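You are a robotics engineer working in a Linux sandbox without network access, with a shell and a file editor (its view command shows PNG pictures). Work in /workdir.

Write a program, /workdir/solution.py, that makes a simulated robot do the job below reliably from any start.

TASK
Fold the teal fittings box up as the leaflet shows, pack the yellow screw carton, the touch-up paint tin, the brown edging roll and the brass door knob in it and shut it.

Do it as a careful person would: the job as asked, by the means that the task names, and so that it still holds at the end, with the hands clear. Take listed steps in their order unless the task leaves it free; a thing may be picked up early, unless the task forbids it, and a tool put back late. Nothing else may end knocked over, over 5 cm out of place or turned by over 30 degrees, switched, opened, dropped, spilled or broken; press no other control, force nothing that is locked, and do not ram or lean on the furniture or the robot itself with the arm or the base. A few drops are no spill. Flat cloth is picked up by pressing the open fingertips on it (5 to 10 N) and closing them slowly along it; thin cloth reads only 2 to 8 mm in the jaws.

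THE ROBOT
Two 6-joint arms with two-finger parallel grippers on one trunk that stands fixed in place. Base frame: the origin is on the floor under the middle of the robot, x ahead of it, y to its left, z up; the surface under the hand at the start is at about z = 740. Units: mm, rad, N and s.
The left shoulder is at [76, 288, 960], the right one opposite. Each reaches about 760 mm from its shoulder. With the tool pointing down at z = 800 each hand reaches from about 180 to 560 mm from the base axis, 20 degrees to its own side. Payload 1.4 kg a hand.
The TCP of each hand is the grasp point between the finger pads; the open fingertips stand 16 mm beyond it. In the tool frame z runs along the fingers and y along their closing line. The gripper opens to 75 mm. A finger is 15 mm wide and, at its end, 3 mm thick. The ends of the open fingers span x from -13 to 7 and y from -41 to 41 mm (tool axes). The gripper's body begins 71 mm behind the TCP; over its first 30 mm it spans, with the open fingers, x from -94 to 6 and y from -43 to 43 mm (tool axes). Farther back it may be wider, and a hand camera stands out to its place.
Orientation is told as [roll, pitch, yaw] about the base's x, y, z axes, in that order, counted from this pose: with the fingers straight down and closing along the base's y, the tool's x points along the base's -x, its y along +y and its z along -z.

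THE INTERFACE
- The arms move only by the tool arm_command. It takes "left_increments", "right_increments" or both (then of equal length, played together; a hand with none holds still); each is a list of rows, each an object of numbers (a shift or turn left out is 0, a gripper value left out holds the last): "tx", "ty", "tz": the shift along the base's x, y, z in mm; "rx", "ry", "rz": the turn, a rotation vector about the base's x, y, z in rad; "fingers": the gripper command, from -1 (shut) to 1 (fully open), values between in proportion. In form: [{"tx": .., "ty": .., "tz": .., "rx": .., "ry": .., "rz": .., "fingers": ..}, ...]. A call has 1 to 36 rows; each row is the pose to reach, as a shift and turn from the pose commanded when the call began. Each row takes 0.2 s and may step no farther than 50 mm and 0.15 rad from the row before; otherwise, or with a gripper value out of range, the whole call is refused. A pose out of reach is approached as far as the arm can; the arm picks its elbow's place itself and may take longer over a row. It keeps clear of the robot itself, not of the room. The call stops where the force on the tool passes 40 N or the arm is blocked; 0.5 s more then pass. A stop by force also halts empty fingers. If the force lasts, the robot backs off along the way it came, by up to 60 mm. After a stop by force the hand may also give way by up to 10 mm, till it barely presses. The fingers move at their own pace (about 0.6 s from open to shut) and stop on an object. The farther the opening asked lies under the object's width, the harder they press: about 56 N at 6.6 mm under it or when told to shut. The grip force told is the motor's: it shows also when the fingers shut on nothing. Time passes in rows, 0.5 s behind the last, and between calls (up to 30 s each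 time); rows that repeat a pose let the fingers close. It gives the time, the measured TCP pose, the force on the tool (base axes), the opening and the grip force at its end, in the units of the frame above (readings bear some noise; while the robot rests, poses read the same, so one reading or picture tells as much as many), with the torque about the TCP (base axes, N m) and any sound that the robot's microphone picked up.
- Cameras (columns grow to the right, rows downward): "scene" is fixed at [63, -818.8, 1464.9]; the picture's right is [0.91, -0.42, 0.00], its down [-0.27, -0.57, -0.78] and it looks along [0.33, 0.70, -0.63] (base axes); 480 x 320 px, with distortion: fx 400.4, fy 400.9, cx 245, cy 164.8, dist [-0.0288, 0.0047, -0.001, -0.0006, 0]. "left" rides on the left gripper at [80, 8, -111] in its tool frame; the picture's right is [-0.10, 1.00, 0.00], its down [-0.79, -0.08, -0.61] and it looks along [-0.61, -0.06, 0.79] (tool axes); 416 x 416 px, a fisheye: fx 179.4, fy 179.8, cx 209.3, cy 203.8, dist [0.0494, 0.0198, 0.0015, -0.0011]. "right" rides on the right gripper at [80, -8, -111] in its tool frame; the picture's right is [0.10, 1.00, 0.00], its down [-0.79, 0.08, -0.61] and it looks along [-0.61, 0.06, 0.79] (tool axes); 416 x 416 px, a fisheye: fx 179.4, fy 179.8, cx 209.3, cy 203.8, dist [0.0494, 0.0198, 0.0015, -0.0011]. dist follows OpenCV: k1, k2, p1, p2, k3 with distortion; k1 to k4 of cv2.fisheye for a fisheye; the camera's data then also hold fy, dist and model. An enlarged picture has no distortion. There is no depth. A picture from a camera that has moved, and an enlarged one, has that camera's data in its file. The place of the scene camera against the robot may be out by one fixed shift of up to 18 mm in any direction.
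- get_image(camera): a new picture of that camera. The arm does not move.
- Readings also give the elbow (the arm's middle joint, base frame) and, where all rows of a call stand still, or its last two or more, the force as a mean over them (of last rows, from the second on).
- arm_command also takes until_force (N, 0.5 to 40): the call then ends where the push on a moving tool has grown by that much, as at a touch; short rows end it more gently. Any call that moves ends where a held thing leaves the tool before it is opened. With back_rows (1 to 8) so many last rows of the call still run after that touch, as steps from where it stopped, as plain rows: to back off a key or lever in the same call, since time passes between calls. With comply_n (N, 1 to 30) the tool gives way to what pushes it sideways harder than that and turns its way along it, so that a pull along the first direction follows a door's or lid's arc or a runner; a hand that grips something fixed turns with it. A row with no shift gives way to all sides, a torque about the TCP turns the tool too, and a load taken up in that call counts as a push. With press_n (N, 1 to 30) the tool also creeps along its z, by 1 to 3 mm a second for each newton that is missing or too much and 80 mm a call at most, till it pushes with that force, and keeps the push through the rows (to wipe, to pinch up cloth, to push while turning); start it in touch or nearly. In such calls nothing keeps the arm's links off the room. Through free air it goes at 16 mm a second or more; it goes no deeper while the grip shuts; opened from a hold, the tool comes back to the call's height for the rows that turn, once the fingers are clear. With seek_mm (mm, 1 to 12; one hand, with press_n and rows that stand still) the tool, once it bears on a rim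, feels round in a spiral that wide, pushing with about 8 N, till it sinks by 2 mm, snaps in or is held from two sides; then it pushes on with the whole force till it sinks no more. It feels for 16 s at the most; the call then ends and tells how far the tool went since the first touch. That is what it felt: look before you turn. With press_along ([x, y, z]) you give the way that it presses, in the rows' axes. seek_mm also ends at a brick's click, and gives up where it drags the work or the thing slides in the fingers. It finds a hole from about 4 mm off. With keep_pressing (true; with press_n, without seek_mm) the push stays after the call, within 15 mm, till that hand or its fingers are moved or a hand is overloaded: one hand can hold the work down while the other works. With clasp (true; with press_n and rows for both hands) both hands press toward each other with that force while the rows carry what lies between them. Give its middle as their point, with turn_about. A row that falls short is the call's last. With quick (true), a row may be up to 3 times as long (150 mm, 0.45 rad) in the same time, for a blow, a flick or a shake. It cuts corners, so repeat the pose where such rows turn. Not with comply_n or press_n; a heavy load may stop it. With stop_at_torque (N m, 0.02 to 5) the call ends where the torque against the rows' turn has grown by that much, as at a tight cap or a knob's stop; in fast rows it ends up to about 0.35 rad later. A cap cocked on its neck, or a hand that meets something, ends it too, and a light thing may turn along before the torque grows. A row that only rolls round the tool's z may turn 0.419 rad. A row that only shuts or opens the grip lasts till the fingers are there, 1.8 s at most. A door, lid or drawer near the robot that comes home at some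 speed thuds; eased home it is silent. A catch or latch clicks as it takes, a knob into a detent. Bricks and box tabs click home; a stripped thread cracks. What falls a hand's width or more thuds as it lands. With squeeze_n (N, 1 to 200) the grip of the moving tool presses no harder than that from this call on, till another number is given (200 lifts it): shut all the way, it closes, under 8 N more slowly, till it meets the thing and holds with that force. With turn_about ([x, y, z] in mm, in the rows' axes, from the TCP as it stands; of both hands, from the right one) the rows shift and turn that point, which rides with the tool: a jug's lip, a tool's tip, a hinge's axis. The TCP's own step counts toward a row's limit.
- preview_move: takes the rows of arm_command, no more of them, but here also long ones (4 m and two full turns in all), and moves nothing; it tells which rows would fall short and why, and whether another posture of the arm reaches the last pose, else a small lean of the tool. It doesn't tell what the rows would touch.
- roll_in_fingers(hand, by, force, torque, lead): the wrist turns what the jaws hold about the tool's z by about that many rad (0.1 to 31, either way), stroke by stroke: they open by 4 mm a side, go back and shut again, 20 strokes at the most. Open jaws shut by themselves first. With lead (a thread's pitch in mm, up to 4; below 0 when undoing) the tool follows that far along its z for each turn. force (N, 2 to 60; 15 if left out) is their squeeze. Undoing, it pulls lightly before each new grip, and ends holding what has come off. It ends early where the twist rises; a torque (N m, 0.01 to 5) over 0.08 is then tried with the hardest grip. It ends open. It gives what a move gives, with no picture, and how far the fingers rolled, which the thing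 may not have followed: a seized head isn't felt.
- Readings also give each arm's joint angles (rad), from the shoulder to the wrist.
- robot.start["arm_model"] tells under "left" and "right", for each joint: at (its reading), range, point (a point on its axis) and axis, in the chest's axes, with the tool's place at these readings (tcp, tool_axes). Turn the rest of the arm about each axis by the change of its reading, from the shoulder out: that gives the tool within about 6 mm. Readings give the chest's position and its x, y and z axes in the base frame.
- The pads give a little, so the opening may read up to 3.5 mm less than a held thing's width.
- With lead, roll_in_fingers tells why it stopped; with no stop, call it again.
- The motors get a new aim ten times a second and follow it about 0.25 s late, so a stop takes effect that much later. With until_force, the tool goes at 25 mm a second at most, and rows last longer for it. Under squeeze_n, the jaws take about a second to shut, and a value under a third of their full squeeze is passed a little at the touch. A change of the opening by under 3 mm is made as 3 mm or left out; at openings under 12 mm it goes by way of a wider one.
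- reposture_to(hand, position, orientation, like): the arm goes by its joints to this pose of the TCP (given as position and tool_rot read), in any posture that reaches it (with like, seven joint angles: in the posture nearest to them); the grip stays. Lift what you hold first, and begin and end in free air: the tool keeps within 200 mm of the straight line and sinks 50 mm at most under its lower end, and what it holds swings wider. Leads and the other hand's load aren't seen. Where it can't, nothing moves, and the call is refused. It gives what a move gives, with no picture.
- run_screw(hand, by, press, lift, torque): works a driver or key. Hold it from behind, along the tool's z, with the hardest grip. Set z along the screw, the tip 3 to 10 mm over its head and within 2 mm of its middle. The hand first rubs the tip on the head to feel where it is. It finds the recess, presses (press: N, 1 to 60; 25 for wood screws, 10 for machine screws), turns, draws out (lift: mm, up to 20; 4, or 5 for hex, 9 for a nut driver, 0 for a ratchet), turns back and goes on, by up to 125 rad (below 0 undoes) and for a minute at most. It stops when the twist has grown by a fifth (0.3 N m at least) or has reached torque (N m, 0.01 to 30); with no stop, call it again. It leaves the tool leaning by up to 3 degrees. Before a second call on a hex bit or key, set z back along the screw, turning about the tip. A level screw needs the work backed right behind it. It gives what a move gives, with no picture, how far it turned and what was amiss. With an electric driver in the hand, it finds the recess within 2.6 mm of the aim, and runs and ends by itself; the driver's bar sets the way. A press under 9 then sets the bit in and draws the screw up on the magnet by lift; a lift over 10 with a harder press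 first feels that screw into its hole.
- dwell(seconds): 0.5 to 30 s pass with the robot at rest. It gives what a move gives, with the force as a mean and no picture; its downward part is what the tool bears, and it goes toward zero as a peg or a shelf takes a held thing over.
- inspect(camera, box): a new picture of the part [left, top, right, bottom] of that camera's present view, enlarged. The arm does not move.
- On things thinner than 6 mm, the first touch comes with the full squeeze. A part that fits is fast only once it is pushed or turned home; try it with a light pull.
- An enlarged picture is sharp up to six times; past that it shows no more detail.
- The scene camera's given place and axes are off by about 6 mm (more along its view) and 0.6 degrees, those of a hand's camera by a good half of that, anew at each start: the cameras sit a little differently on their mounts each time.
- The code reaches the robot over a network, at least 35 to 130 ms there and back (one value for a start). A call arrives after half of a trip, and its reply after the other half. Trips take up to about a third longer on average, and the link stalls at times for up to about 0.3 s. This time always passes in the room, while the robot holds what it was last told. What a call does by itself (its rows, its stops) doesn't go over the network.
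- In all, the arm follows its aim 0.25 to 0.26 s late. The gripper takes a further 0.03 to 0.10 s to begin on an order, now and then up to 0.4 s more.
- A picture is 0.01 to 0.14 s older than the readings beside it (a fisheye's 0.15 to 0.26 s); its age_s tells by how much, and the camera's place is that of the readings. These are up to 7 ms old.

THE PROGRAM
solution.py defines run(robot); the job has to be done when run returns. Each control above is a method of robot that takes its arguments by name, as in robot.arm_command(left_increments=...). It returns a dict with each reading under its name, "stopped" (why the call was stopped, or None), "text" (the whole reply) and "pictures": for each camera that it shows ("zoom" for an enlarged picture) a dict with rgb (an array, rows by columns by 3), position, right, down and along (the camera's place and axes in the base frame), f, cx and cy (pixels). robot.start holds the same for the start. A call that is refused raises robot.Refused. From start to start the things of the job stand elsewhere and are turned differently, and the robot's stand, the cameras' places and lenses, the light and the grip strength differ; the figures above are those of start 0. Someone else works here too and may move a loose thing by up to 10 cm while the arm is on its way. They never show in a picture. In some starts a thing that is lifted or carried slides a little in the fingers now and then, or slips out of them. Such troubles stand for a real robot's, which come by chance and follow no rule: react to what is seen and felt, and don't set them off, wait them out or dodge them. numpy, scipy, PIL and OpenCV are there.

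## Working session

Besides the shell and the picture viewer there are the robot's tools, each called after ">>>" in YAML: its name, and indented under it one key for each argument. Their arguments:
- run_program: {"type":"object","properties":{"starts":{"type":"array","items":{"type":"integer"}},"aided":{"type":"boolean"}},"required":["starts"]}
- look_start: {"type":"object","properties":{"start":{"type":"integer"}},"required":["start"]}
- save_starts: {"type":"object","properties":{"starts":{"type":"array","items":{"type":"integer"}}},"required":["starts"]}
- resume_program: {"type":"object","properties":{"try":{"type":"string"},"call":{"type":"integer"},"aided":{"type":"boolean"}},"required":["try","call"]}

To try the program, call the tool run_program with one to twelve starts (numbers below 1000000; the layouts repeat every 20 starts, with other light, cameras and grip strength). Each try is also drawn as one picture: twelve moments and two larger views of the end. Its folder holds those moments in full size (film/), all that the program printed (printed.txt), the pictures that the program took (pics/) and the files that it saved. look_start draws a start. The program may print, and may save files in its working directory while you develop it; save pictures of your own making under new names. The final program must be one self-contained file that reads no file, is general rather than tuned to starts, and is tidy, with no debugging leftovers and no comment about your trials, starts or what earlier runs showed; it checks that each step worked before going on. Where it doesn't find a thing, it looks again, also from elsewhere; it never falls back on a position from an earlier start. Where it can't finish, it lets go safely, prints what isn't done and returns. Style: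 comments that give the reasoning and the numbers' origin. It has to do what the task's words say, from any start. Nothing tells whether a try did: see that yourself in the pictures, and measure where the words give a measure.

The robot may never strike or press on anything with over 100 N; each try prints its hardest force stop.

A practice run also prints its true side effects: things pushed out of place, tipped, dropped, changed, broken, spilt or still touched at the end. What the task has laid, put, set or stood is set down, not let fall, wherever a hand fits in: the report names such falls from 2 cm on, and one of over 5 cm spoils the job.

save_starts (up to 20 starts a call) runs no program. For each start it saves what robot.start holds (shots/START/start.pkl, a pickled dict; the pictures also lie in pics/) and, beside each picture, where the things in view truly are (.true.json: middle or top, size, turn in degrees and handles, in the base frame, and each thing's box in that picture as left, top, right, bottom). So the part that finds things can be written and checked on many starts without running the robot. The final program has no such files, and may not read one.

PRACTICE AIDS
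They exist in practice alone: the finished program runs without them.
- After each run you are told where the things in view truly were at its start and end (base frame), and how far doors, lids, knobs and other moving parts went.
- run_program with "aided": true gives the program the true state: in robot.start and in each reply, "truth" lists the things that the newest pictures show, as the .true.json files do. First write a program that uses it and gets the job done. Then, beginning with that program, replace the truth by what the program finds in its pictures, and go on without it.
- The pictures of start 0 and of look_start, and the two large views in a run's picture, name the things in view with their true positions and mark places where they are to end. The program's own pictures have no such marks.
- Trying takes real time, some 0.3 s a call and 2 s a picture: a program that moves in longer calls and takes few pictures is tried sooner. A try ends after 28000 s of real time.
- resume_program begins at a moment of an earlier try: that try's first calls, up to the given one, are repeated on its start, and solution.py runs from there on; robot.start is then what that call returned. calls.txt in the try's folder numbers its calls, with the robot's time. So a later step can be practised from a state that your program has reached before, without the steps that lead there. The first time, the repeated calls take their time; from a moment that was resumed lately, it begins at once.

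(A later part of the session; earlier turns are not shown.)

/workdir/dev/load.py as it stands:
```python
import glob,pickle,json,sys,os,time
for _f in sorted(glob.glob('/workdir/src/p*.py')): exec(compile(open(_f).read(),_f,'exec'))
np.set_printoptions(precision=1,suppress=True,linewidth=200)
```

```bash
cd /workdir && cat src/p5*.py; cat dev/dry2.py; cat dev/devlog.py
```

```text
# ---------------------------------------------------------------- the things to pack

def yellowness(view):
    return np.clip(((view.rgb[..., 1] - view.rgb[..., 2]) / (view.rgb.sum(-1) + 30) - 0.08) / 0.08, 0, 1)


def tealness(view):
    return np.clip(-view.warmth / 0.15, 0, 1)


def brownness(view):
    red, green, _ = np.moveaxis(cv2.GaussianBlur(view.rgb, (0, 0), 0.7), -1, 0)
    return np.clip(((red - green) / (red + green + 1) - 0.12) / 0.06, 0, 1)


def lightness(view):
    return np.log(view.rgb[..., 1] + 10)


# A thing shows by a colour: on a face at a height, with half-sizes (one if round) and a hole, and some way
# down its sides.  The least contrast that counts is some 60 % of what a good picture gives.
Mark = namedtuple('Mark', 'colour height half hole skirt least')
# Its mark from afar and from close by, the width that is gripped, and its place in the box (u, v).
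Thing = namedtuple('Thing', 'far near width slot')
CARTON = Mark(yellowness, 24, (31, 21), 0, 24, 0.55)
TIN = Mark(tealness, 30, (21,), 0, 4, 0.5)
KNOB = Mark(yellowness, 19, (16,), 0, 4, 0.5)
THINGS = {
    'screw carton': Thing(CARTON, CARTON, 42, (31, 45)),
    'paint tin': Thing(TIN, TIN, 42, (-27, 40)),
    # The roll is nearly the table's colour, but its core is a light ring.
    'edging roll': Thing(Mark(brownness, 22, (27,), 0, 22, 0.2), Mark(lightness, 22, (15,), 12, 0, 0.2), 54, (33, -42)),
    'door knob': Thing(KNOB, KNOB, 32, (-25, -42)),
}


def mark_pattern(mark, yaw, drift, cell):
    """Weights that give the mean colour on the mark less the mean around it; drift is where its foot appears."""
    around = np.arange(-60, 61, cell)
    inside = np.zeros((len(around),) * 2, np.float32)
    for part in np.linspace(0, mark.skirt / mark.height, 6):
        x, y = around[None] - part * drift[0], around[:, None] - part * drift[1]
        if len(mark.half) == 1:
            depth = mark.half[0] - np.hypot(x, y)
        else:
            depth = np.minimum(mark.half[0] - abs(x * cosd(yaw) + y * sind(yaw)),
                               mark.half[1] - abs(y * cosd(yaw) - x * sind(yaw)))
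        inside = np.maximum(inside, np.clip(depth / cell + 0.5, 0, 1))
    inside *= np.hypot(around[None], around[:, None]) >= mark.hole
    border = 2 * int((4 if mark.hole else 10) / cell) + 1
    rim = cv2.dilate(inside, cv2.getStructuringElement(cv2.MORPH_ELLIPSE, (border, border))) - inside
    return (inside / inside.sum() - rim / rim.sum()).astype(np.float32)


def best_match(seen, mark, xs, ys, yaws, drift=(0, 0), allowed=True):
    yaws = yaws if len(mark.half) > 1 else [0]
    scores = np.array([cv2.filter2D(seen.astype(np.float32), -1, mark_pattern(mark, yaw, drift, xs[1] - xs[0]))
                       for yaw in yaws]) * allowed
    turn, row, column = np.unravel_index(scores.argmax(), scores.shape)
    return np.array([xs[column], ys[row], yaws[turn]], float), scores.max()


def pinpoint(mark, view, near, floor=0):
    """The mark's place within 32 mm of where it is thought to be, and its contrast, from one close picture."""
    around = np.arange(-90, 91)
    xs, ys = near[0] + around, near[1] + around
    points = ground(xs, ys, floor + mark.height)
    seen = view.sample(mark.colour(view), points)
    drift = (view.eye[:2] - near[:2]) * mark.height / (view.eye[2] - TABLE - floor)
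    allowed = np.hypot(around[None], around[:, None]) < 32
    place, _ = best_match(seen, mark, xs, ys, np.arange(0, 180, 12), drift, allowed)
    return best_match(seen, mark, xs, ys, place[2] + np.arange(-8, 9, 2), drift, allowed)


def spot(thing, views, allowed):
    """The thing's place on the whole table, or None; steep, near views count most, and the best has to confirm it."""
    points = ground(MAP_X, MAP_Y, thing.far.height)
    weights = np.array([view.in_sight(points) * (view.eye[2] - TABLE) ** 2 / norm(points - view.eye) ** 4 for view in views])
    seen = np.array([view.sample(thing.far.colour(view), points) for view in views])
    seen = (seen * weights).sum(0) / (weights.sum(0) + 1e-8)
    found = []
    for _ in range(4):
        guess, contrast = best_match(seen, thing.far, MAP_X, MAP_Y, np.arange(0, 180, 15), allowed=allowed)
        around = norm(points[..., :2] - guess[:2]) < 40
        place, close_contrast = pinpoint(thing.near, views[weights[:, around].min(1).argmax()], guess)
        found.append((contrast / thing.far.least + close_contrast / thing.near.least, place))
        allowed = allowed & ~around
    score, place = max(found, key=lambda candidate: candidate[0])
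    return place if score > 2 else None


# ---------------------------------------------------------------- keeping clear

# The hand as balls in the fingertips' frame: x, y, z, radius, and the share of the opening added to y.
HAND = np.array([(x, y * k, z, radius, share * k) for x, y, z, radius, share in (
    (0, 0, -8, 8, 0.5), (-30, 4, -42, 12, 0.5), (-4, 6, -45, 11, 0.5), (-4, 11, -78, 12, 0.5), (-84, 10, -82, 12, 0.5),
    (-91, 43, -124, 12, 0), (-3, 55, -113, 12, 0), (-47, 50, -118, 12, 0)) for k in (1, -1)]
                + [(-47, 0, -150, 38, 0), (-47, 0, -217, 55, 0), (86, 0, -135, 22, 0), (50, 0, -151, 10, 0), (20, 0, -158, 10, 0)])
FINGER_BALLS = 6
# The robot keeps its hands off its mounting block (front, top) and the arms' feet (radius, top), as preview_move tells.
BLOCK, COLUMN, OWN_MARGIN = (160, 860), (56, 1015), 10
THING_RADIUS = 34
AMPLE = 20                                  # mm of clearance past which more is no better


def hand_centres(gap):
    return HAND[:, :3] + np.outer(HAND[:, 4], [0, gap, 0])


def balls(side, poses, gap):
    """Centres and radii of balls that hold the hand and the forearm, and the joint angles."""
    joints = solve(side, poses)
    pivots = chain(side, joints)[1]
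    hand = apply(poses, hand_centres(gap))
    forearm = pivots[..., 3:4, :] + np.linspace(0, 1, 5)[:, None] * (pivots[..., 2:3, :] - pivots[..., 3:4, :])
    return np.concatenate([hand, forearm], -2), np.r_[HAND[:, 3], 60, [38] * 4], joints


def gap_between(centres, radii, others, other_radii):
    """Least distance between two sets of balls, for each of a stack of the first."""
    distances = norm(centres[..., :, None, :] - others[..., None, :, :])
    return (distances - radii[:, None] - other_radii).min((-1, -2))


def off_body(points):
    """Distance from the block and the feet."""
    x, y, z = np.moveaxis(points, -1, 0)
    beside = np.array([x - BLOCK[0], np.hypot(x - 60, abs(y) - FOOT) - COLUMN[0]])
    above = np.array([z - BLOCK[1], z - COLUMN[1]])
    return (np.hypot(np.maximum(beside, 0), np.maximum(above, 0)) + np.minimum(np.maximum(beside, above), 0)).min(0)


def cell_of(points):
    return tuple(np.clip((points[..., k] - axis[0]) / CELL + 0.5, 0, len(axis) - 1).astype(int)
                 for k, axis in ((1, MAP_Y), (0, MAP_X)))


class Room:
    """What stands on the table, and where the table ends."""

    def __init__(self, arms):
        self.arms = arms
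        self.free = np.full((len(MAP_Y), len(MAP_X)), 200.0)    # distance to anything that must stay untouched
        self.bare = self.free                                   # distance to anything that isn't bare table
        self.charted = False
        self.edge = (0, 0)                                      # the near edge, as x = a y + b
        self.things = {}                                        # name: x, y, yaw
        self.barred = []                                        # (side, pose) that the robot would not go to

    def chart(self, views, box):
        """Table is what shows as wood from several sides; what never does, beyond the near edge, stands on it."""
        points = ground(MAP_X, MAP_Y, 0)
        seen = np.array([card_or_wood(view.sample(view.warmth, points)) for view in views])
        sight = np.array([view.in_sight(points) for view in views])
        wood = ((seen < 0) & sight).sum(0) >= np.maximum(0.4 * sight.sum(0), 1)
        blank = np.isfinite(box.depth(np.array([400, 0, 1e5]), points.reshape(-1, 3) - [400, 0, 1e5]))
        table = cv2.morphologyEx((wood | blank.reshape(wood.shape)).astype(np.uint8), cv2.MORPH_OPEN, np.ones((5, 5)))
        rows = abs(MAP_Y) < 450
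        ys, xs = MAP_Y[rows], MAP_X[table[rows].argmax(1)]
        slope = np.median((xs[100:] - xs[:-100]) / (100 * CELL))
        self.edge = slope, np.median(xs - slope * ys)
        self.bare = CELL * distance_transform_edt(cv2.morphologyEx(table, cv2.MORPH_CLOSE, np.ones((3, 3))))
        # Patches narrower than 60 mm are the things to pack, their shadows and the table's joints.
        taken = ((table == 0) & (self.inside_edge(points) > 120)).astype(np.uint8)
        self.free = CELL * distance_transform_edt(cv2.morphologyEx(taken, cv2.MORPH_OPEN, np.ones((15, 15))) == 0)

    def distance(self, points, things=()):
        """From the fixtures, and from these things."""
        return np.min([self.free[cell_of(points)]]
                      + [norm(points[..., :2] - self.things[name][:2]) - THING_RADIUS for name in things], 0)

    def inside_edge(self, points):
        return points[..., 0] - np.polyval(self.edge, points[..., 1])

    def clearance(self, side, poses, gap=40, things=()):
        """The tightest margin at each pose, in mm; a joint's last rad counts as 150 mm."""
        centres, radii, joints = balls(side, poses, gap)
        z = centres[..., 2]
        # The robot's own limits go by what its joints read, not by where the hand truly is.
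        joints = joints - self.arms[side].errors[:6]
        margins = [150 * (np.minimum(joints - JOINT_LOW, JOINT_HIGH - joints) - 0.05),
                   130 * (1 - np.cos(joints[..., 2:3] - 0.24)) / 0.7 - 6,       # what reach is left
                   off_body(apply(chain(side, joints)[0], hand_centres(gap))) - HAND[:, 3] - OWN_MARGIN,
                   off_body(centres[..., :len(HAND), :]) - HAND[:, 3],
                   2 * (z - radii - TABLE)[..., FINGER_BALLS:],
                   np.maximum(self.distance(centres), z - TABLE - 280) - radii - 8]
        margins += [np.maximum(norm(centres[..., :2] - self.things[name][:2]) - THING_RADIUS, z - TABLE - 30) - radii
                    for name in things]
        margins += [norm(centres - balls(side, pose, gap)[0]).max(-1, keepdims=True) / 2 - 16
                    for barred_side, pose in self.barred if barred_side == side]
        return np.concatenate(margins, -1).min(-1)


"""dry run of the real program on logged rooms, ideal robot and perception"""
exec(open('dev/rep.py').read()); exec(open('dev/fake.py').read())
D=pickle.load(open('/tmp/D.pkl','rb'))
VERB=len(sys.argv)>1
class Dry(Job):
    def survey(s):
        V,E=D[s.run]; H=[v for i,v in enumerate(V[:24]) if i%12<5]
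        for a in s.arms.values(): s.motion.get_in_step(a)
        s.eyes.expect_place(E.box.place,1); s.room.chart(H,E.box); s.room.charted=True
        for a in s.arms.values(): s.rest(a)
        return H
    def look(s,slack=8): s.loose=None; s.pics+=3
    def find_box(s): pass
    def picture(s,arm): s.pics+=1; return None
    def hover(s,arm,pose,gap): s.pics+=1; s.travel(arm,s.box.pose@pose,gap)
    def grip_card(s,arm,pose): s.move(arm,s.way(pose,0),step=5,hold=4)
    def choose(s,ch,place=None,beside=None,things=None):
        o,r=Job.choose(s,ch,place,beside,things)
        if place is None: s.rat.append((round(r),s.what[-20:],o.choice))
        return o,r
    def bring(s,*a,**k):
        p=s.box.place.copy(); Job.bring(s,*a,**k)
        if norm(p-s.box.place)>1: s.moves.append(s.what.replace('folding the ','')[:12]+str(s.box.place.round().astype(int).tolist()))
    def until(s,what,*a): s.what=what; Job.until(s,what,*a)
def watch(tr,gaps):
    j=J[0]; B={k:balls(k,tr[k],40) for k in tr}
    for k in tr:
        if sys._getframe(4).f_code.co_name=='prise' or sys._getframe(5).f_code.co_name in('prise','press','lift_off') or not j.room.charted or norm(tr[k][0,:3,3]-tr[k][-1,:3,3])<1e-6: continue
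        c=j.room.clearance(k,tr[k],30).min()
        if c<-8: j.warn.append((j.what[-16:],k,'room',round(c)))
        g=gap_between(B[k][0][:,6:],B[k][1][6:],j.box.points(moved_by(j.loose.creases) if j.loose else ()),0).min()
        if g<-2:
            P=j.box.points(moved_by(j.loose.creases) if j.loose else ()); d=norm(B[k][0][:,6:,None]-P)-B[k][1][6:,None]; a,b,c=np.unravel_index(d.argmin(),d.shape)
            j.warn.append((j.what[-16:],k,'card',round(g),f'{sys._getframe(4).f_code.co_name}/{sys._getframe(7).f_code.co_name} row {a}/{len(d)} ball {b+6} at {apply(np.linalg.inv(j.box.pose),P[c]).round()}'))
    g=gap_between(B[1][0],B[1][1],*B[-1][:2]).min()
    if g<3: j.warn.append((j.what[-16:],'arms',round(g)))
_call=Motion.call
def call(s,name,**kw):
    r=_call(s,name,**kw); j=J[0]
    for a in s.arms.values():
        if a.gap==0 and kw.get('squeeze_n')==25 and a.name+'_increments' in kw: a.fw=[t.width for n,t in THINGS.items() if n in j.what][0]
        if a.gap==0 and kw.get('squeeze_n')==13: a.fw=60
        if a.gap==0 and kw.get('squeeze_n')==14: a.fw=13
        if a.gap>0: a.fw=None
        if getattr(a,'fw',None): a.width=a.fw
    if 'locking' in j.what: s.clicks+=1
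    return r
Motion.call=call; Eyes.admit=lambda s,v:None
_pin=pinpoint
def pinpoint(mark,view,near,floor=0): return _pin(mark,view,near,floor) if view else (np.array(near,float),1)
for run in ['039_start'+a for a in sys.argv[1:]] or D:
    st=pickle.load(open(f'runs/{run}/log.pkl','rb'))[0]; r=Fake(st); j=Dry(r); J=[j]; j.run=run; j.rat=[]; j.moves=[]; j.warn=[]; j.pics=0; j.what=''; r.watch=watch; t0=time.time()
    j.eyes.state[17:]=0; j.eyes.publish(); FRICTION[:]=0
    try:
        for s in j.steps(): j.until(*s)
    except GiveUp as e: print('GIVEUP',e)
    print(run[4:],'calls',r.n,'pics',j.pics,'t',round(r.s['t']),'cpu',round(time.time()-t0),*j.moves)
    print('   low',[x for x in j.rat if x[0]<(12 if VERB else 3)]); print('   warn',*sorted(set(j.warn))[:6],sep='\n     ')
    if VERB: print(j.room.things)

# ======== dev harness (not part of the final program)
import pickle, sys, os, time, glob
np.set_printoptions(precision=1,suppress=True,linewidth=200,legacy='1.25')
CFG=dict(resume=None,override=False,stop=None,verbose=True,troubles=99)
N=[0]; SPENT={}; JL=[]; TRUTH={}; TRACKS=[]; CK={}; JOB=[]; PICS={}; LAST={}
SHORT={p:''.join(w[0] for w in p.split()) for p in CREASES}; SHORT.update({'lid':'lid','flap':'flap'})
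def note_truth(r):
    for t in r.get('truth',[]):
        TRUTH[t['name'].replace('teal fittings box ','').replace('lid wing','wing').replace('lid flap','flap')]=(N[0],t)
def tang(p): return TRUTH[p][1]['now'] if p in TRUTH else np.nan
def tplace():
    if 'teal fittings box' not in TRUTH: return np.full(3,np.nan)
    b=TRUTH['teal fittings box'][1]; return np.array([*b['centre'][:2],(b['yaw']+270)%360-180])
def say(*a):
    if CFG['verbose']: print(N[0],*a)
    with open('full.txt','a') as f: print(N[0],*a,file=f)
def quiet(*a):
    with open('full.txt','a') as f: print(N[0],*a,file=f)
def ints(x): return ','.join('%.0f'%v for v in x)
def caller():
    f=sys._getframe(2); names=[]
    while f:
        if f.f_code.co_name not in('call','send','move','_logged','<listcomp>','until','run','_until','_run','<genexpr>','_track','_picture'): names.append(f.f_code.co_name)
        if f.f_code.co_name=='run': break
        f=f.f_back
    return '<'.join(names[:3])
_call=Motion.call
def _logged(self,name,**kw):
    t0=time.time(); q0={s:a.joints for s,a in self.arms.items()}
    r=_call(self,name,**kw); N[0]+=1; SPENT[name]=SPENT.get(name,np.zeros(2))+[1,time.time()-t0]; LAST['t']=r.get('t',LAST.get('t'))
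    for a in self.arms.values():
        if a.name+'_increments' in kw: JL.append((N[0],caller(),a.side,q0[a.side],a.joints,a.wanted,solve(a.side,a.command),a.sense.copy(),a.push.copy(),len(kw[a.name+'_increments'])))
    pass; note_truth(r); LAST['r']=r
    odd=[l for l in r['text'].split('\n') if l and not l.startswith(('stops so far','t:','left_','right_','chest','left joints','right joints'))]
    if name=='arm_command' and JOB:
        j=JOB[0]; inv=np.linalg.inv(j.box.pose)
        for a in self.arms.values():
            if a.name+'_increments' in kw:
                quiet(caller(),a.name[0],ints(apply(inv,a.aim()[:3,3])),'lag',ints(inv[:3,:3]@a.lag()),'F',ints(inv[:3,:3]@r[a.name+'_contact_force']),'w%.1f'%a.width,
                      ' '.join(f'{SHORT[p]}{tang(p)}' for p in (j.loose.creases if j.loose else ()) if TRUTH.get(p,(0,))[0]==N[0]))
        if odd: say('!!',caller(),[o[:130] for o in odd])
    return r
Motion.call=_logged
_vinit=View.__init__
def _view(self,picture,gains,arm=None):
    _vinit(self,picture,gains,arm); self.n=N[0]
    PICS[N[0]]=(dict(picture),gains,arm and (arm.side,arm.joints.copy(),arm.sense.copy()),{k:v[1] for k,v in TRUTH.items()})
View.__init__=_view
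_track0=Eyes.track
def _track(self,views,slack,loose=None):
    rec=dict(n=N[0],state=self.state.copy(),cov=self.covariance.copy(),views=[v.n for v in views],slack=slack,loose=loose and (loose.creases,np.array(loose.choices)),
             truth={p:tang(p) for p in CREASES},tplace=tplace(),who=caller()); before=self.box.place
    ok=_track0(self,views,slack,loose); rec['after']=self.state.copy(); TRACKS.append(rec)
    tally=sum(v.outline_tally(self.box) for v in views); A=self.box.angles
    bad=[p for p in CREASES if abs(A[p]-tang(p))>(5 if p not in FRONT+BACK else 9) and TRUTH[p][0]>=views[0].n]
    show=[p for p in CREASES if p in bad or (loose and p in loose.creases)]
    (say if bad or not ok else quiet)('see',rec['who'],'OK' if ok else 'NO',ints(tally),'at',ints(self.box.place),'by',ints(self.box.place-before),'err',ints(self.box.place-tplace()),
        *[f'{SHORT[p]} {A[p]:.0f}/{tang(p)}'+'*'*(p in bad) for p in show])
    if CFG['override']:
        for p in bad: self.expect(p,tang(p),2)
        return True
    return ok
Eyes.track=_track
def dump(j):
    plain=lambda o,skip=():{k:v for k,v in vars(o).items() if k not in skip}
    return pickle.dumps(dict(arms={s:plain(a) for s,a in j.arms.items()},clicks=j.motion.clicks,state=j.eyes.state,cov=j.eyes.covariance,room=plain(j.room,("arms",)),
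        job=plain(j,('motion','arms','eyes','room','scene','loose','carried')),loose=j.loose and tuple(j.loose),scene=PICS[0],truth=TRUTH))
def restore(j,blob):
    d=pickle.loads(blob)
    for s,a in j.arms.items(): vars(a).update(d['arms'][s])
    j.motion.clicks=d['clicks']; j.eyes.state,j.eyes.covariance=d['state'],d['cov']; j.eyes.publish(); vars(j.room).update(d['room']); vars(j).update(d['job'])
    j.loose=d['loose'] and Loose(*d['loose']); TRUTH.update(d['truth']); j.room.arms=j.arms
class Halt(BaseException): pass
_until0=Job.until
def _until(self,what,done,step,tries):
    if LAST.get('skip'):
        if what!=LAST['skip']: return
        LAST['skip']=None
    if CFG['stop'] and CFG['stop'] in what: CK[N[0]]=(what,dump(self)); raise Halt
    def stepped():
        CK[N[0]]=(what,dump(self)); quiet('--',what,LAST.get('t'))
        try: step()
        except Trouble as t:
            say('TROUBLE',what,t); CFG['troubles']-=1
            if CFG['troubles']<=0: raise Halt
            raise
    _until0(self,what,done,stepped,tries)
Job.until=_until
_jinit=Job.__init__
def _init(self,robot):
    note_truth(robot.start)
    if CFG['resume']:
        run,call=CFG['resume']; what,blob=pickle.load(open(glob.glob(f'/workdir/runs/{run}_*/ck.pkl' if len(run)==3 else f'/workdir/runs/{run}/ck.pkl')[0],'rb'))[call]
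        robot.start.setdefault('pictures',{}); robot.start['pictures']={'scene':pickle.loads(blob)['scene'][0]}
        _jinit(self,robot); restore(self,blob); N[0]=call; LAST['skip']=what
    else: _jinit(self,robot)
    JOB.append(self)
Job.__init__=_init
_pin0=pinpoint
def pinpoint(mark,view,near,floor=0):
    p,c=_pin0(mark,view,near,floor)
    if caller().split('<')[0]!='spot': quiet('pinpoint',caller(),ints(p),'off',ints((p-near)[:2]),'%.2f'%c)
    return p,c
_run=run
def run(robot):
    t0=time.time()
    try: _run(robot)
    except Halt: print('halted')
    finally:
        print('calls',N[0],'real',round(time.time()-t0),'sim',LAST['t'],{k[:5]:ints(v) for k,v in SPENT.items()},'truth',' '.join(f'{SHORT[p]}{tang(p)}' for p in CREASES) if TRUTH else '')
        pickle.dump(CK,open('ck.pkl','wb')); pickle.dump(JL,open('jl.pkl','wb')); pickle.dump((TRACKS,PICS),open('tracks.pkl','wb'))
```

```bash
cd /workdir && cat src/p1*.py src/p2*.py src/p3*.py
```

```text
"""Fold a mailer box from its flat blank, pack four things in it and shut it.

The arms are soft and read their pose a few degrees wrong, so one Kalman filter
tracks the box, each of its creases and the errors of the arms and cameras from
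the card's edges in the pictures.  Every move is written in the box's own frame;
a clearance test picks the hand and the lean for it, or has the box moved first.
Every step is looked at afterwards and done again if it did not take.

Units: mm, N, s and degrees (joints: rad).  Poses are 4 x 4 matrices; a hand's
pose is that of the point between its fingertips.
"""
import itertools
from collections import namedtuple
from functools import partial

import cv2
import numpy as np
from scipy.ndimage import distance_transform_edt, gaussian_filter1d, map_coordinates
from scipy.spatial.transform import Rotation

TABLE = 740.0
LEFT, RIGHT = 1, -1
SIDE_NAME = {LEFT: 'left', RIGHT: 'right'}


class Trouble(Exception):
    """A step went wrong; back off, look again and have another go, but not by the barred (side, pose)."""

    def __init__(self, what, barred=()):
        super().__init__(what)
        self.barred = barred


class GiveUp(Exception):
    """A step keeps going wrong."""


# ---------------------------------------------------------------- geometry

def rot(axis, degrees):
    """Turn about x, y or z (axis 0, 1, 2); an array of angles gives a stack."""
    angle = np.radians(degrees)
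    pose = np.zeros(np.shape(angle) + (4, 4)) + np.eye(4)
    i, j = (axis + 1) % 3, (axis + 2) % 3
    pose[..., i, i] = pose[..., j, j] = np.cos(angle)
    pose[..., j, i] = np.sin(angle)
    pose[..., i, j] = -np.sin(angle)
    return pose


def shift(x, y, z):
    offset = np.stack(np.broadcast_arrays(x, y, z), -1)
    pose = np.zeros(offset.shape[:-1] + (4, 4)) + np.eye(4)
    pose[..., :3, 3] = offset
    return pose


def make_pose(rotation, position):
    pose = shift(*position)
    pose[:3, :3] = rotation
    return pose


def apply(pose, points):
    """Points (n, 3) through a pose, or through each of a stack of poses."""
    return np.asarray(points, float) @ np.swapaxes(pose[..., :3, :3], -1, -2) + (
        pose[..., None, :3, 3] if np.ndim(points) > 1 else pose[..., :3, 3])


def norm(vectors):
    return np.linalg.norm(vectors, axis=-1)


def unit(vectors):
    return vectors / (norm(vectors)[..., None] + 1e-9)


def difference(start, end):
    """Shift and rotation vector, both in the base's axes, from one pose to another."""
    return end[:3, 3] - start[:3, 3], Rotation.from_matrix(end[:3, :3] @ start[:3, :3].T).as_rotvec()


def blend(start, end, part):
    slide, turn = difference(start, end)
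    return make_pose(Rotation.from_rotvec(turn * part).as_matrix() @ start[:3, :3], start[:3, 3] + slide * part)


def sweep(start, end, step):
    """Values, or rows of values, from start to end, whose sum changes by no more than a step."""
    return np.linspace(start, end, int(abs(np.sum(end - start)) / step) + 2)


def sind(degrees):
    return np.sin(np.radians(degrees))


def cosd(degrees):
    return np.cos(np.radians(degrees))


DOWN = rot(1, 180)
TIP = shift(0, 0, 16)                       # the fingertips, from the TCP
TCP = np.linalg.inv(TIP)


def pointing(heading=0, tilt=0, roll=0):
    """Fingers down, their sloped edge facing the heading and the camera behind.

    The tips lean toward the heading by tilt and to its left by roll."""
    return rot(2, heading) @ rot(0, roll) @ rot(1, -np.asarray(tilt)) @ DOWN


# ---------------------------------------------------------------- the arms

# The arm's model (robot.start["arm_model"]) as links and axes, from the foot out.
LINKS = [shift(60, 0, 960), shift(20, 0, 0), shift(0, 0, 264) @ rot(1, -90),
         shift(245, 0, 60) @ rot(1, 90), shift(0, 0, -74), np.eye(4)]
FLANGE = shift(-44, 0, -166.3) @ DOWN @ TIP
AXES = [2, 1, 1, 1, 0, 2]
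FOOT = 300
# The joints' ranges; the elbow is also kept from going straight and from folding onto itself.
JOINT_LOW = np.array([-2.58, -1.53, 0.45, -4.67, -1.53, -2.05])
JOINT_HIGH = np.array([2.58, 2.05, 2.88, -1.61, 1.53, 2.05])
# Measured on the arm: how far each joint trails its command through friction (rad),
# how stiff it is (N m / rad), and the rough masses (kg) that sag the links.
FRICTION = np.array([3.8, 16, 9.5, 11.5, 9.5, 8]) / 1000
STIFFNESS = np.array([80, 80, 80, 20, 10, 10])
MASSES = np.array([1.24, 0.85, 0.46, 0.35, 0.7])
NO_PUSH = (0, 0, 0)

# A way-point: the pose, the opening (None keeps it, 0 grips) and the force to exert.
Way = namedtuple('Way', 'pose gap push', defaults=(None, NO_PUSH))


def chain(side, joints):
    """Fingertip pose, and a point on and the direction of each joint's axis."""
    pose, points, axes = shift(0, FOOT * side, 0), [], []
    for i, (link, axis) in enumerate(zip(LINKS, AXES)):
        pose = pose @ link @ rot(axis, np.degrees(joints[..., i]))
        points.append(pose[..., :3, 3])
        axes.append(pose[..., :3, axis])
    return pose @ FLANGE, np.stack(points, -2), np.stack(axes, -2)


def solve(side, pose):
    """Joint angles for fingertip poses, elbow up; out of reach the elbow passes its limit."""
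    wrist = pose @ np.linalg.inv(FLANGE)
    x, y, z = np.moveaxis(wrist[..., :3, 3] - [60, FOOT * side, 960], -1, 0)
    swing = np.arctan2(y, x)
    local = rot(2, -np.degrees(swing)) @ wrist
    pitch = np.arctan2(local[..., 0, 2], local[..., 2, 2])
    roll = np.arcsin(np.clip(-local[..., 1, 2], -1, 1))
    spin = np.arctan2(local[..., 1, 0], local[..., 1, 1])
    x, z = np.hypot(x, y) - 20 + 74 * np.sin(pitch), z + 74 * np.cos(pitch)
    upper, fore, span = 264, np.hypot(245, 60), np.hypot(x, z)
    cosine = (upper ** 2 + span ** 2 - fore ** 2) / (2 * upper * span)
    shoulder = np.arctan2(x, z) - np.arccos(np.clip(cosine, -1, 1))
    elbow = np.arctan2(x - upper * np.sin(shoulder), z - upper * np.cos(shoulder)) - shoulder + np.arctan2(60, 245)
    too_far = np.maximum(span - upper - fore, 0)
    return np.stack([swing, shoulder, elbow - too_far / 100, pitch - shoulder - elbow, roll, spin], -1)


def sag_torques(side, joints):
    """What the arm's own weight puts on each joint (N m)."""
    tip, points, axes = chain(side, joints)
    centres = np.array([points[1:3].mean(0), points[2:4].mean(0), points[3:5].mean(0), points[4],
                        apply(tip, [-44, 0, -116])])
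    return np.array([np.cross(centres[max(j - 1, 0):] - points[j], [0, 0, -9.81]) @ axes[j] @ MASSES[max(j - 1, 0):]
                     for j in range(6)]) / 1000


def rows_between(start, end, step, turn):
    slide, twist = difference(start, end)
    return max(norm(slide) / step, np.degrees(norm(twist)) / turn)


class Arm:
    """One arm.  Its joints truly stand at their reading plus an error that Eyes estimates."""

    def __init__(self, side):
        self.side, self.name = side, SIDE_NAME[side]
        self.errors = np.zeros(21)          # see error_terms
        self.gap = 75.0
        self.push = np.zeros(3)
        self.sense = np.zeros(6)            # which way each joint last turned, -1 to 1
        self.bias = np.zeros(6)             # what settling has added to the commands
        self.in_step = False                # whether the commanded pose is known exactly
        self.joints = self.wanted = self.command = self.width = None

    def read(self, reply):
        rotation = Rotation.from_euler('xyz', reply[self.name + '_tool_rot']).as_matrix()
        self.joints = solve(self.side, make_pose(rotation, reply[self.name + '_position']) @ DOWN @ TIP)
        self.width = reply[self.name + '_gripper_width']

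    def restart(self):
        """After a stop both arms go on from about where they stand."""
        self.wanted, self.command = self.joints, chain(self.side, self.joints)[0]
        self.push, self.bias, self.in_step = np.zeros(3), np.zeros(6), False

    def error_terms(self, joints):
        """Joint errors per unit of: 6 offsets, 6 backlashes, 3 flexes and 6 leftovers at this pose."""
        return np.hstack([np.eye(6), np.diag(self.sense), np.diag(sag_torques(self.side, joints))[:, 2:5], np.eye(6)])

    def true_joints(self, joints):
        return joints + self.error_terms(joints) @ self.errors

    def tip(self):
        return chain(self.side, self.true_joints(self.joints))[0]

    def aim(self):
        return chain(self.side, self.true_joints(self.wanted))[0]

    def lag(self):
        return self.tip()[:3, 3] - self.aim()[:3, 3]

    def steer(self, pose, push):
        """The pose to command so that the fingertips come to this one and exert this force."""
        true = solve(self.side, pose)
        if min((true - JOINT_LOW).min(), (JOINT_HIGH - true).min()) < -0.1:
            raise Trouble(f'the {self.name} hand cannot reach there')
        joints = true - self.error_terms(true) @ self.errors
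        self.sense = np.clip(self.sense + (joints - self.wanted) / 0.0015, -1, 1)
        self.wanted = joints
        tip, points, axes = chain(self.side, joints)
        torque = np.cross(axes, tip[:3, 3] - points) @ push / 1000
        command = joints + FRICTION * self.sense + self.bias + torque / STIFFNESS
        return chain(self.side, np.clip(command, JOINT_LOW, JOINT_HIGH))[0]


class Motion:
    """Turns way-points into the robot's rows."""

    def __init__(self, robot):
        self.robot = robot
        self.arms = {side: Arm(side) for side in (LEFT, RIGHT)}
        self.clicks = 0
        self.note(robot.start)
        for arm in self.arms.values():
            arm.restart()
            arm.gap = arm.width

    def note(self, reply):
        for arm in self.arms.values():
            arm.read(reply)
        self.clicks += reply['text'].count('click')

    def call(self, name, **arguments):
        try:
            reply = getattr(self.robot, name)(**arguments)
        except self.robot.Refused as refusal:
            raise Trouble(f'{name} was refused: {refusal}') from None
        if 'left_position' in reply:
            self.note(reply)
        return reply

    def get_in_step(self, arm):
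        """Rows count from the commanded pose, which only reposture_to sets outright."""
        tcp = chain(arm.side, arm.wanted)[0] @ TCP @ DOWN
        self.call('reposture_to', hand=arm.name, position=tcp[:3, 3].tolist(),
                  orientation=Rotation.from_matrix(tcp[:3, :3]).as_euler('xyz').tolist())
        arm.command, arm.in_step = chain(arm.side, arm.wanted)[0], True

    def move(self, plan, step=25, turn=6, hold=0, squeeze=None):
        """Run the way-points of one or both arms, in rows of at most step mm, turn degrees and 4 N."""
        plan = {arm: [ways] if isinstance(ways, Way) else ways for arm, ways in plan.items()}
        last = {arm: arm.aim() for arm in plan}
        rows = []
        for i in range(max(map(len, plan.values()))):
            goals = {arm: ways[min(i, len(ways) - 1)] for arm, ways in plan.items()}
            count = max(max(1, rows_between(last[arm], way.pose, step, turn), norm(way.push - arm.push) / 4)
                        for arm, way in goals.items())
            for left in range(int(np.ceil(count - 1e-6)), 0, -1):
                row = {}
                for arm, way in goals.items():
                    last[arm] = blend(last[arm], way.pose, 1 / left)
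                    arm.push = arm.push + (way.push - arm.push) / left
                    if way.gap is not None:
                        arm.gap = way.gap and arm.gap + (way.gap - arm.gap) / left
                    row[arm] = arm.steer(last[arm], arm.push), None if way.gap is None else arm.gap
                rows.append(row)
        self.send(rows + rows[-1:] * hold, squeeze)

    def send(self, rows, squeeze=None):
        # Friction and force terms lengthen some rows; split those that near the robot's limits.
        queue, last = [], {arm: arm.command for arm in rows[0]}
        for row in rows:
            count = 1 + int(max(rows_between(last[arm] @ TCP, pose @ TCP, 49, 8.4) for arm, (pose, _) in row.items()))
            queue += [{arm: (blend(last[arm], pose, (k + 1) / count), gap) for arm, (pose, gap) in row.items()}
                      for k in range(count)]
            last = {arm: pose for arm, (pose, _) in row.items()}
        for first in range(0, len(queue), 36):
            arguments = {} if squeeze is None else {'squeeze_n': squeeze}
            for arm in last:
                increments = arguments[arm.name + '_increments'] = []
                for row in queue[first:first + 36]:
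                    pose, gap = row[arm]
                    values = np.concatenate(difference(arm.command @ TCP, pose @ TCP)).tolist()
                    increments.append(dict(zip(('tx', 'ty', 'tz', 'rx', 'ry', 'rz'), values)))
                    if gap is not None:
                        increments[-1]['fingers'] = float(np.clip(gap / 37.5 - 1, -1, 1))
                arm.command = pose
            reply = self.call('arm_command', **arguments)
            if reply['stopped'] or 'out of reach' in reply['text']:
                barred = [(arm.side, arm.aim()) for arm in last if f'{arm.name} hand out of reach' in reply['text']]
                for arm in self.arms.values():
                    arm.restart()
                raise Trouble(reply['stopped'] or 'a pose was out of reach', barred)

    def settle(self, arm, within=1.8):
        """Creep up on the aim by what the readings say is missing."""
        for _ in range(3):
            if norm(arm.lag()) < within:
                return
            missing = arm.wanted - arm.joints
            missing[abs(missing) < 0.001] = 0
            sense = np.where(missing, np.sign(missing), arm.sense)
            command = solve(arm.side, arm.command) + missing + 0.85 * FRICTION * (sense - arm.sense)
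            arm.sense, arm.bias = sense, np.clip(command - arm.wanted - FRICTION * sense, -0.02, 0.02)
            self.send([{arm: (chain(arm.side, command)[0], None)}])


# ---------------------------------------------------------------- the box

CARD = 3.0
WALL_TOP = 51.1                             # height of the folded walls

# The flat blank as measured: u runs from the middle of the base toward the lid, v to the left.
# A panel hangs on its parent by a crease through a point, and points away from it in a direction.
Panel = namedtuple('Panel', 'parent hinge length outline')


def make_panel(parent, crease, direction, length, outline):
    hinge = shift(*crease, CARD / 2) @ rot(2, direction - 90)   # x along the crease, y outward
    return Panel(parent, hinge, length, np.array(outline, float))


def both_halves(half):
    return half + [(u, -v) for u, v in reversed(half)]


PANELS = {
    'base': make_panel(None, (0, 0), 0, 0, both_halves([(-76.5, 96.5), (76.5, 96.5)])),
    'front wall': make_panel('base', (-76.5, 0), 180, 48.1, both_halves([(-124.6, 98), (-76.5, 98)])),
    'wall top': make_panel('front wall', (-124.6, 0), 180, 6.6, both_halves([(-131.2, 95), (-124.6, 95)])),
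    'inner wall': make_panel('wall top', (-131.2, 0), 180, 47.5, both_halves(
        [(-178.7, 37), (-181.3, 38), (-181.3, 70), (-178.7, 71), (-178.7, 91.2), (-131.2, 93.5)])),
    'back wall': make_panel('base', (76.5, 0), 0, 48.1, both_halves([(76.5, 98), (124.6, 98)])),
    'lid': make_panel('back wall', (124.6, 0), 0, 143.4, both_halves([(124.6, 92), (268, 92)])),
    'flap': make_panel('lid', (268, 0), 0, 38, both_halves([(268, 88), (306, 76)])),
}
for _side, _name in SIDE_NAME.items():
    for _part, _parent, _crease, _direction, _length, _outline in (
            ('side', 'base', (0, 96.5), 90, 48, [(-73.2, 96.5), (-73.2, 144.6), (73.2, 144.6), (73.2, 96.5)]),
            ('front ear', _name + ' side', (-73.2, 122), 180, 60,
             [(-73.2, 99.5), (-133.9, 99.5), (-133.9, 133), (-116, 142.8), (-73.2, 142.8)]),
            ('back ear', _name + ' side', (73.2, 122), 0, 54,
             [(73.2, 99.5), (127.2, 100), (127.2, 132.5), (108, 142.8), (73.2, 142.8)]),
            ('wing', 'lid', (205, 92), 90, 40,
             [(130, 92), (132.3, 99.5), (140.4, 111.5), (155.3, 123.4), (173, 131.7), (244, 132.3), (259.5, 92)])):
        PANELS[f'{_name} {_part}'] = make_panel(_parent, (_crease[0], _crease[1] * _side), _direction * _side,
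                                                _length, np.array(_outline) * [1, _side])
PARTS = list(PANELS)
CREASES = PARTS[1:]


def lineage(part):
    """The part and the panels that it hangs on, down to the base."""
    return [part] + lineage(PANELS[part].parent) if part else []


def moved_by(creases):
    return [part for part in PARTS if set(creases) & set(lineage(part))]


def sample_blank():
    """A map of the panels at 1 mm, and points along their edges: place, outward normal, panel, cut or crease."""
    labels = np.full((320, 520), -1, np.int16)
    for i, panel in enumerate(PANELS.values()):
        cv2.fillPoly(labels, [np.round((panel.outline + MAP_ORIGIN) * 8).astype(np.int32)], i, shift=3)
    places, normals, owners, cut = [], [], [], []
    for i, (part, panel) in enumerate(PANELS.items()):
        hinges = [p.hinge for name, p in PANELS.items() if p.parent and part in (name, p.parent)]
        for a, b in zip(panel.outline, np.roll(panel.outline, -1, 0)):
            length = norm(b - a)
            normal = unit(b - a) @ [[0, 1], [-1, 0]]
            if cv2.pointPolygonTest(panel.outline.astype(np.float32), ((a + b) / 2 + normal / 2).tolist(), False) > 0:
                normal = -normal
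            folded = any(abs((np.array([a, b]) - h[:2, 3]) @ h[:2, 1]).max() < 0.1 for h in hinges)
            for along in sweep(3, length - 3, 8) if length > 9 else ():
                places.append([*(a + (b - a) * along / length), CARD / 2])
                normals.append([*normal, 0])
                owners.append(i)
                cut.append(not folded)
    return labels, np.array(places), np.array(normals), np.array(owners), np.array(cut)


MAP_ORIGIN = np.array([200, 160])
LABELS, EDGE_PLACE, EDGE_NORMAL, EDGE_OWNER, EDGE_CUT = sample_blank()
# CARRIES[i, j]: crease j moves panel i.
CARRIES = np.array([[crease in lineage(part) for crease in CREASES] for part in PARTS])


def panel_frame(part, angles):
    """Takes a panel's points on the flat blank to their place in the box's frame."""
    panel = PANELS[part]
    if not panel.parent:
        return np.eye(4)
    return panel_frame(panel.parent, angles) @ panel.hinge @ rot(0, angles[part]) @ np.linalg.inv(panel.hinge)


def crease_frame(part, angles):
    """On the part's crease: x along it, y where the part would lie flat, z its parent's inner face."""
    return panel_frame(PANELS[part].parent, angles) @ PANELS[part].hinge


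def table_pose(x, y, yaw):
    return shift(x, y, TABLE) @ rot(2, yaw)


class Shape:
    """The box at one place (x, y, yaw) with its creases at given angles."""

    def __init__(self, place, angles):
        self.place, self.angles = np.array(place), dict(angles)
        self.pose = table_pose(*place)
        self.frames = np.array([self.pose @ panel_frame(part, self.angles) for part in PARTS])

    def edges(self):
        frames = self.frames[EDGE_OWNER]
        return np.einsum('nij,nj->ni', frames[:, :3, :3], EDGE_PLACE) + frames[:, :3, 3]

    def points(self, without=()):
        """Points all over the card, for clearance tests."""
        rows, columns = np.nonzero(LABELS[::16, ::16] >= 0)
        owners = LABELS[rows * 16, columns * 16]
        flat = np.c_[np.c_[columns, rows] * 16 - MAP_ORIGIN, np.full(len(rows), CARD / 2), np.ones(len(rows))]
        points = np.vstack([np.einsum('nij,nj->ni', self.frames[owners], flat)[:, :3], self.edges()])
        return points[~np.isin(np.r_[owners, EDGE_OWNER], [PARTS.index(part) for part in without])]

    def depth(self, eye, rays, parts=PARTS):
        """How many of its own lengths each ray runs before it meets the card (inf if never)."""
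        nearest = np.full(len(rays), np.inf)
        for i in map(PARTS.index, parts):
            frame = self.frames[i]
            start, way = (eye - frame[:3, 3]) @ frame[:3, :3], rays @ frame[:3, :3]
            run = (CARD / 2 - start[2]) / np.where(abs(way[:, 2]) > 1e-9, way[:, 2], 1e-9)
            column, row = (np.clip(start[k] + run * way[:, k] + MAP_ORIGIN[k] + 0.5, 0, LABELS.shape[1 - k] - 1)
                           .astype(int) for k in (0, 1))
            nearest = np.where((run > 0) & (LABELS[row, column] == i), np.minimum(nearest, run), nearest)
        return nearest
```

```bash
cd /workdir && cat dev/v5.py dev/ckload.py; sed -i 's/sorted(set(j.warn))\[:6\]/sorted(set(j.warn),key=str)[:6]/' dev/dry2.py
```

```text
exec(open('dev/ckload.py').read())
j=job_at('042',251); print({s:(a.errors[:6]*1000).round() for s,a in j.arms.items()})
for yaw in(-15,0,15):
  xs=np.arange(340,461,10); P=np.c_[xs,0*xs+10,0*xs+yaw]
  for side in BOTH:
    for e in EARS[side]: print(yaw,e,j.comfort([ear_options(e,SIDES_UP,side)],P).round().astype(int))
exec(open('dev/load.py').read()); exec(open('dev/fake.py').read())
def job_at(run,call=None):
    CK=pickle.load(open(glob.glob(f'runs/{run}*/ck.pkl')[0],'rb')); what,blob=CK[call or max(CK)]; d=pickle.loads(blob)
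    j=Job(Fake(pickle.load(open('shots/0/start.pkl','rb'))))
    for s,a in j.arms.items(): vars(a).update(d['arms'][s])
    j.eyes.state,j.eyes.covariance=d['state'],d['cov']; j.eyes.publish(); vars(j.room).update({k:v for k,v in d['room'].items() if k!='arms'}); vars(j).update(d['job']); j.room.barred=[]
    return j
```

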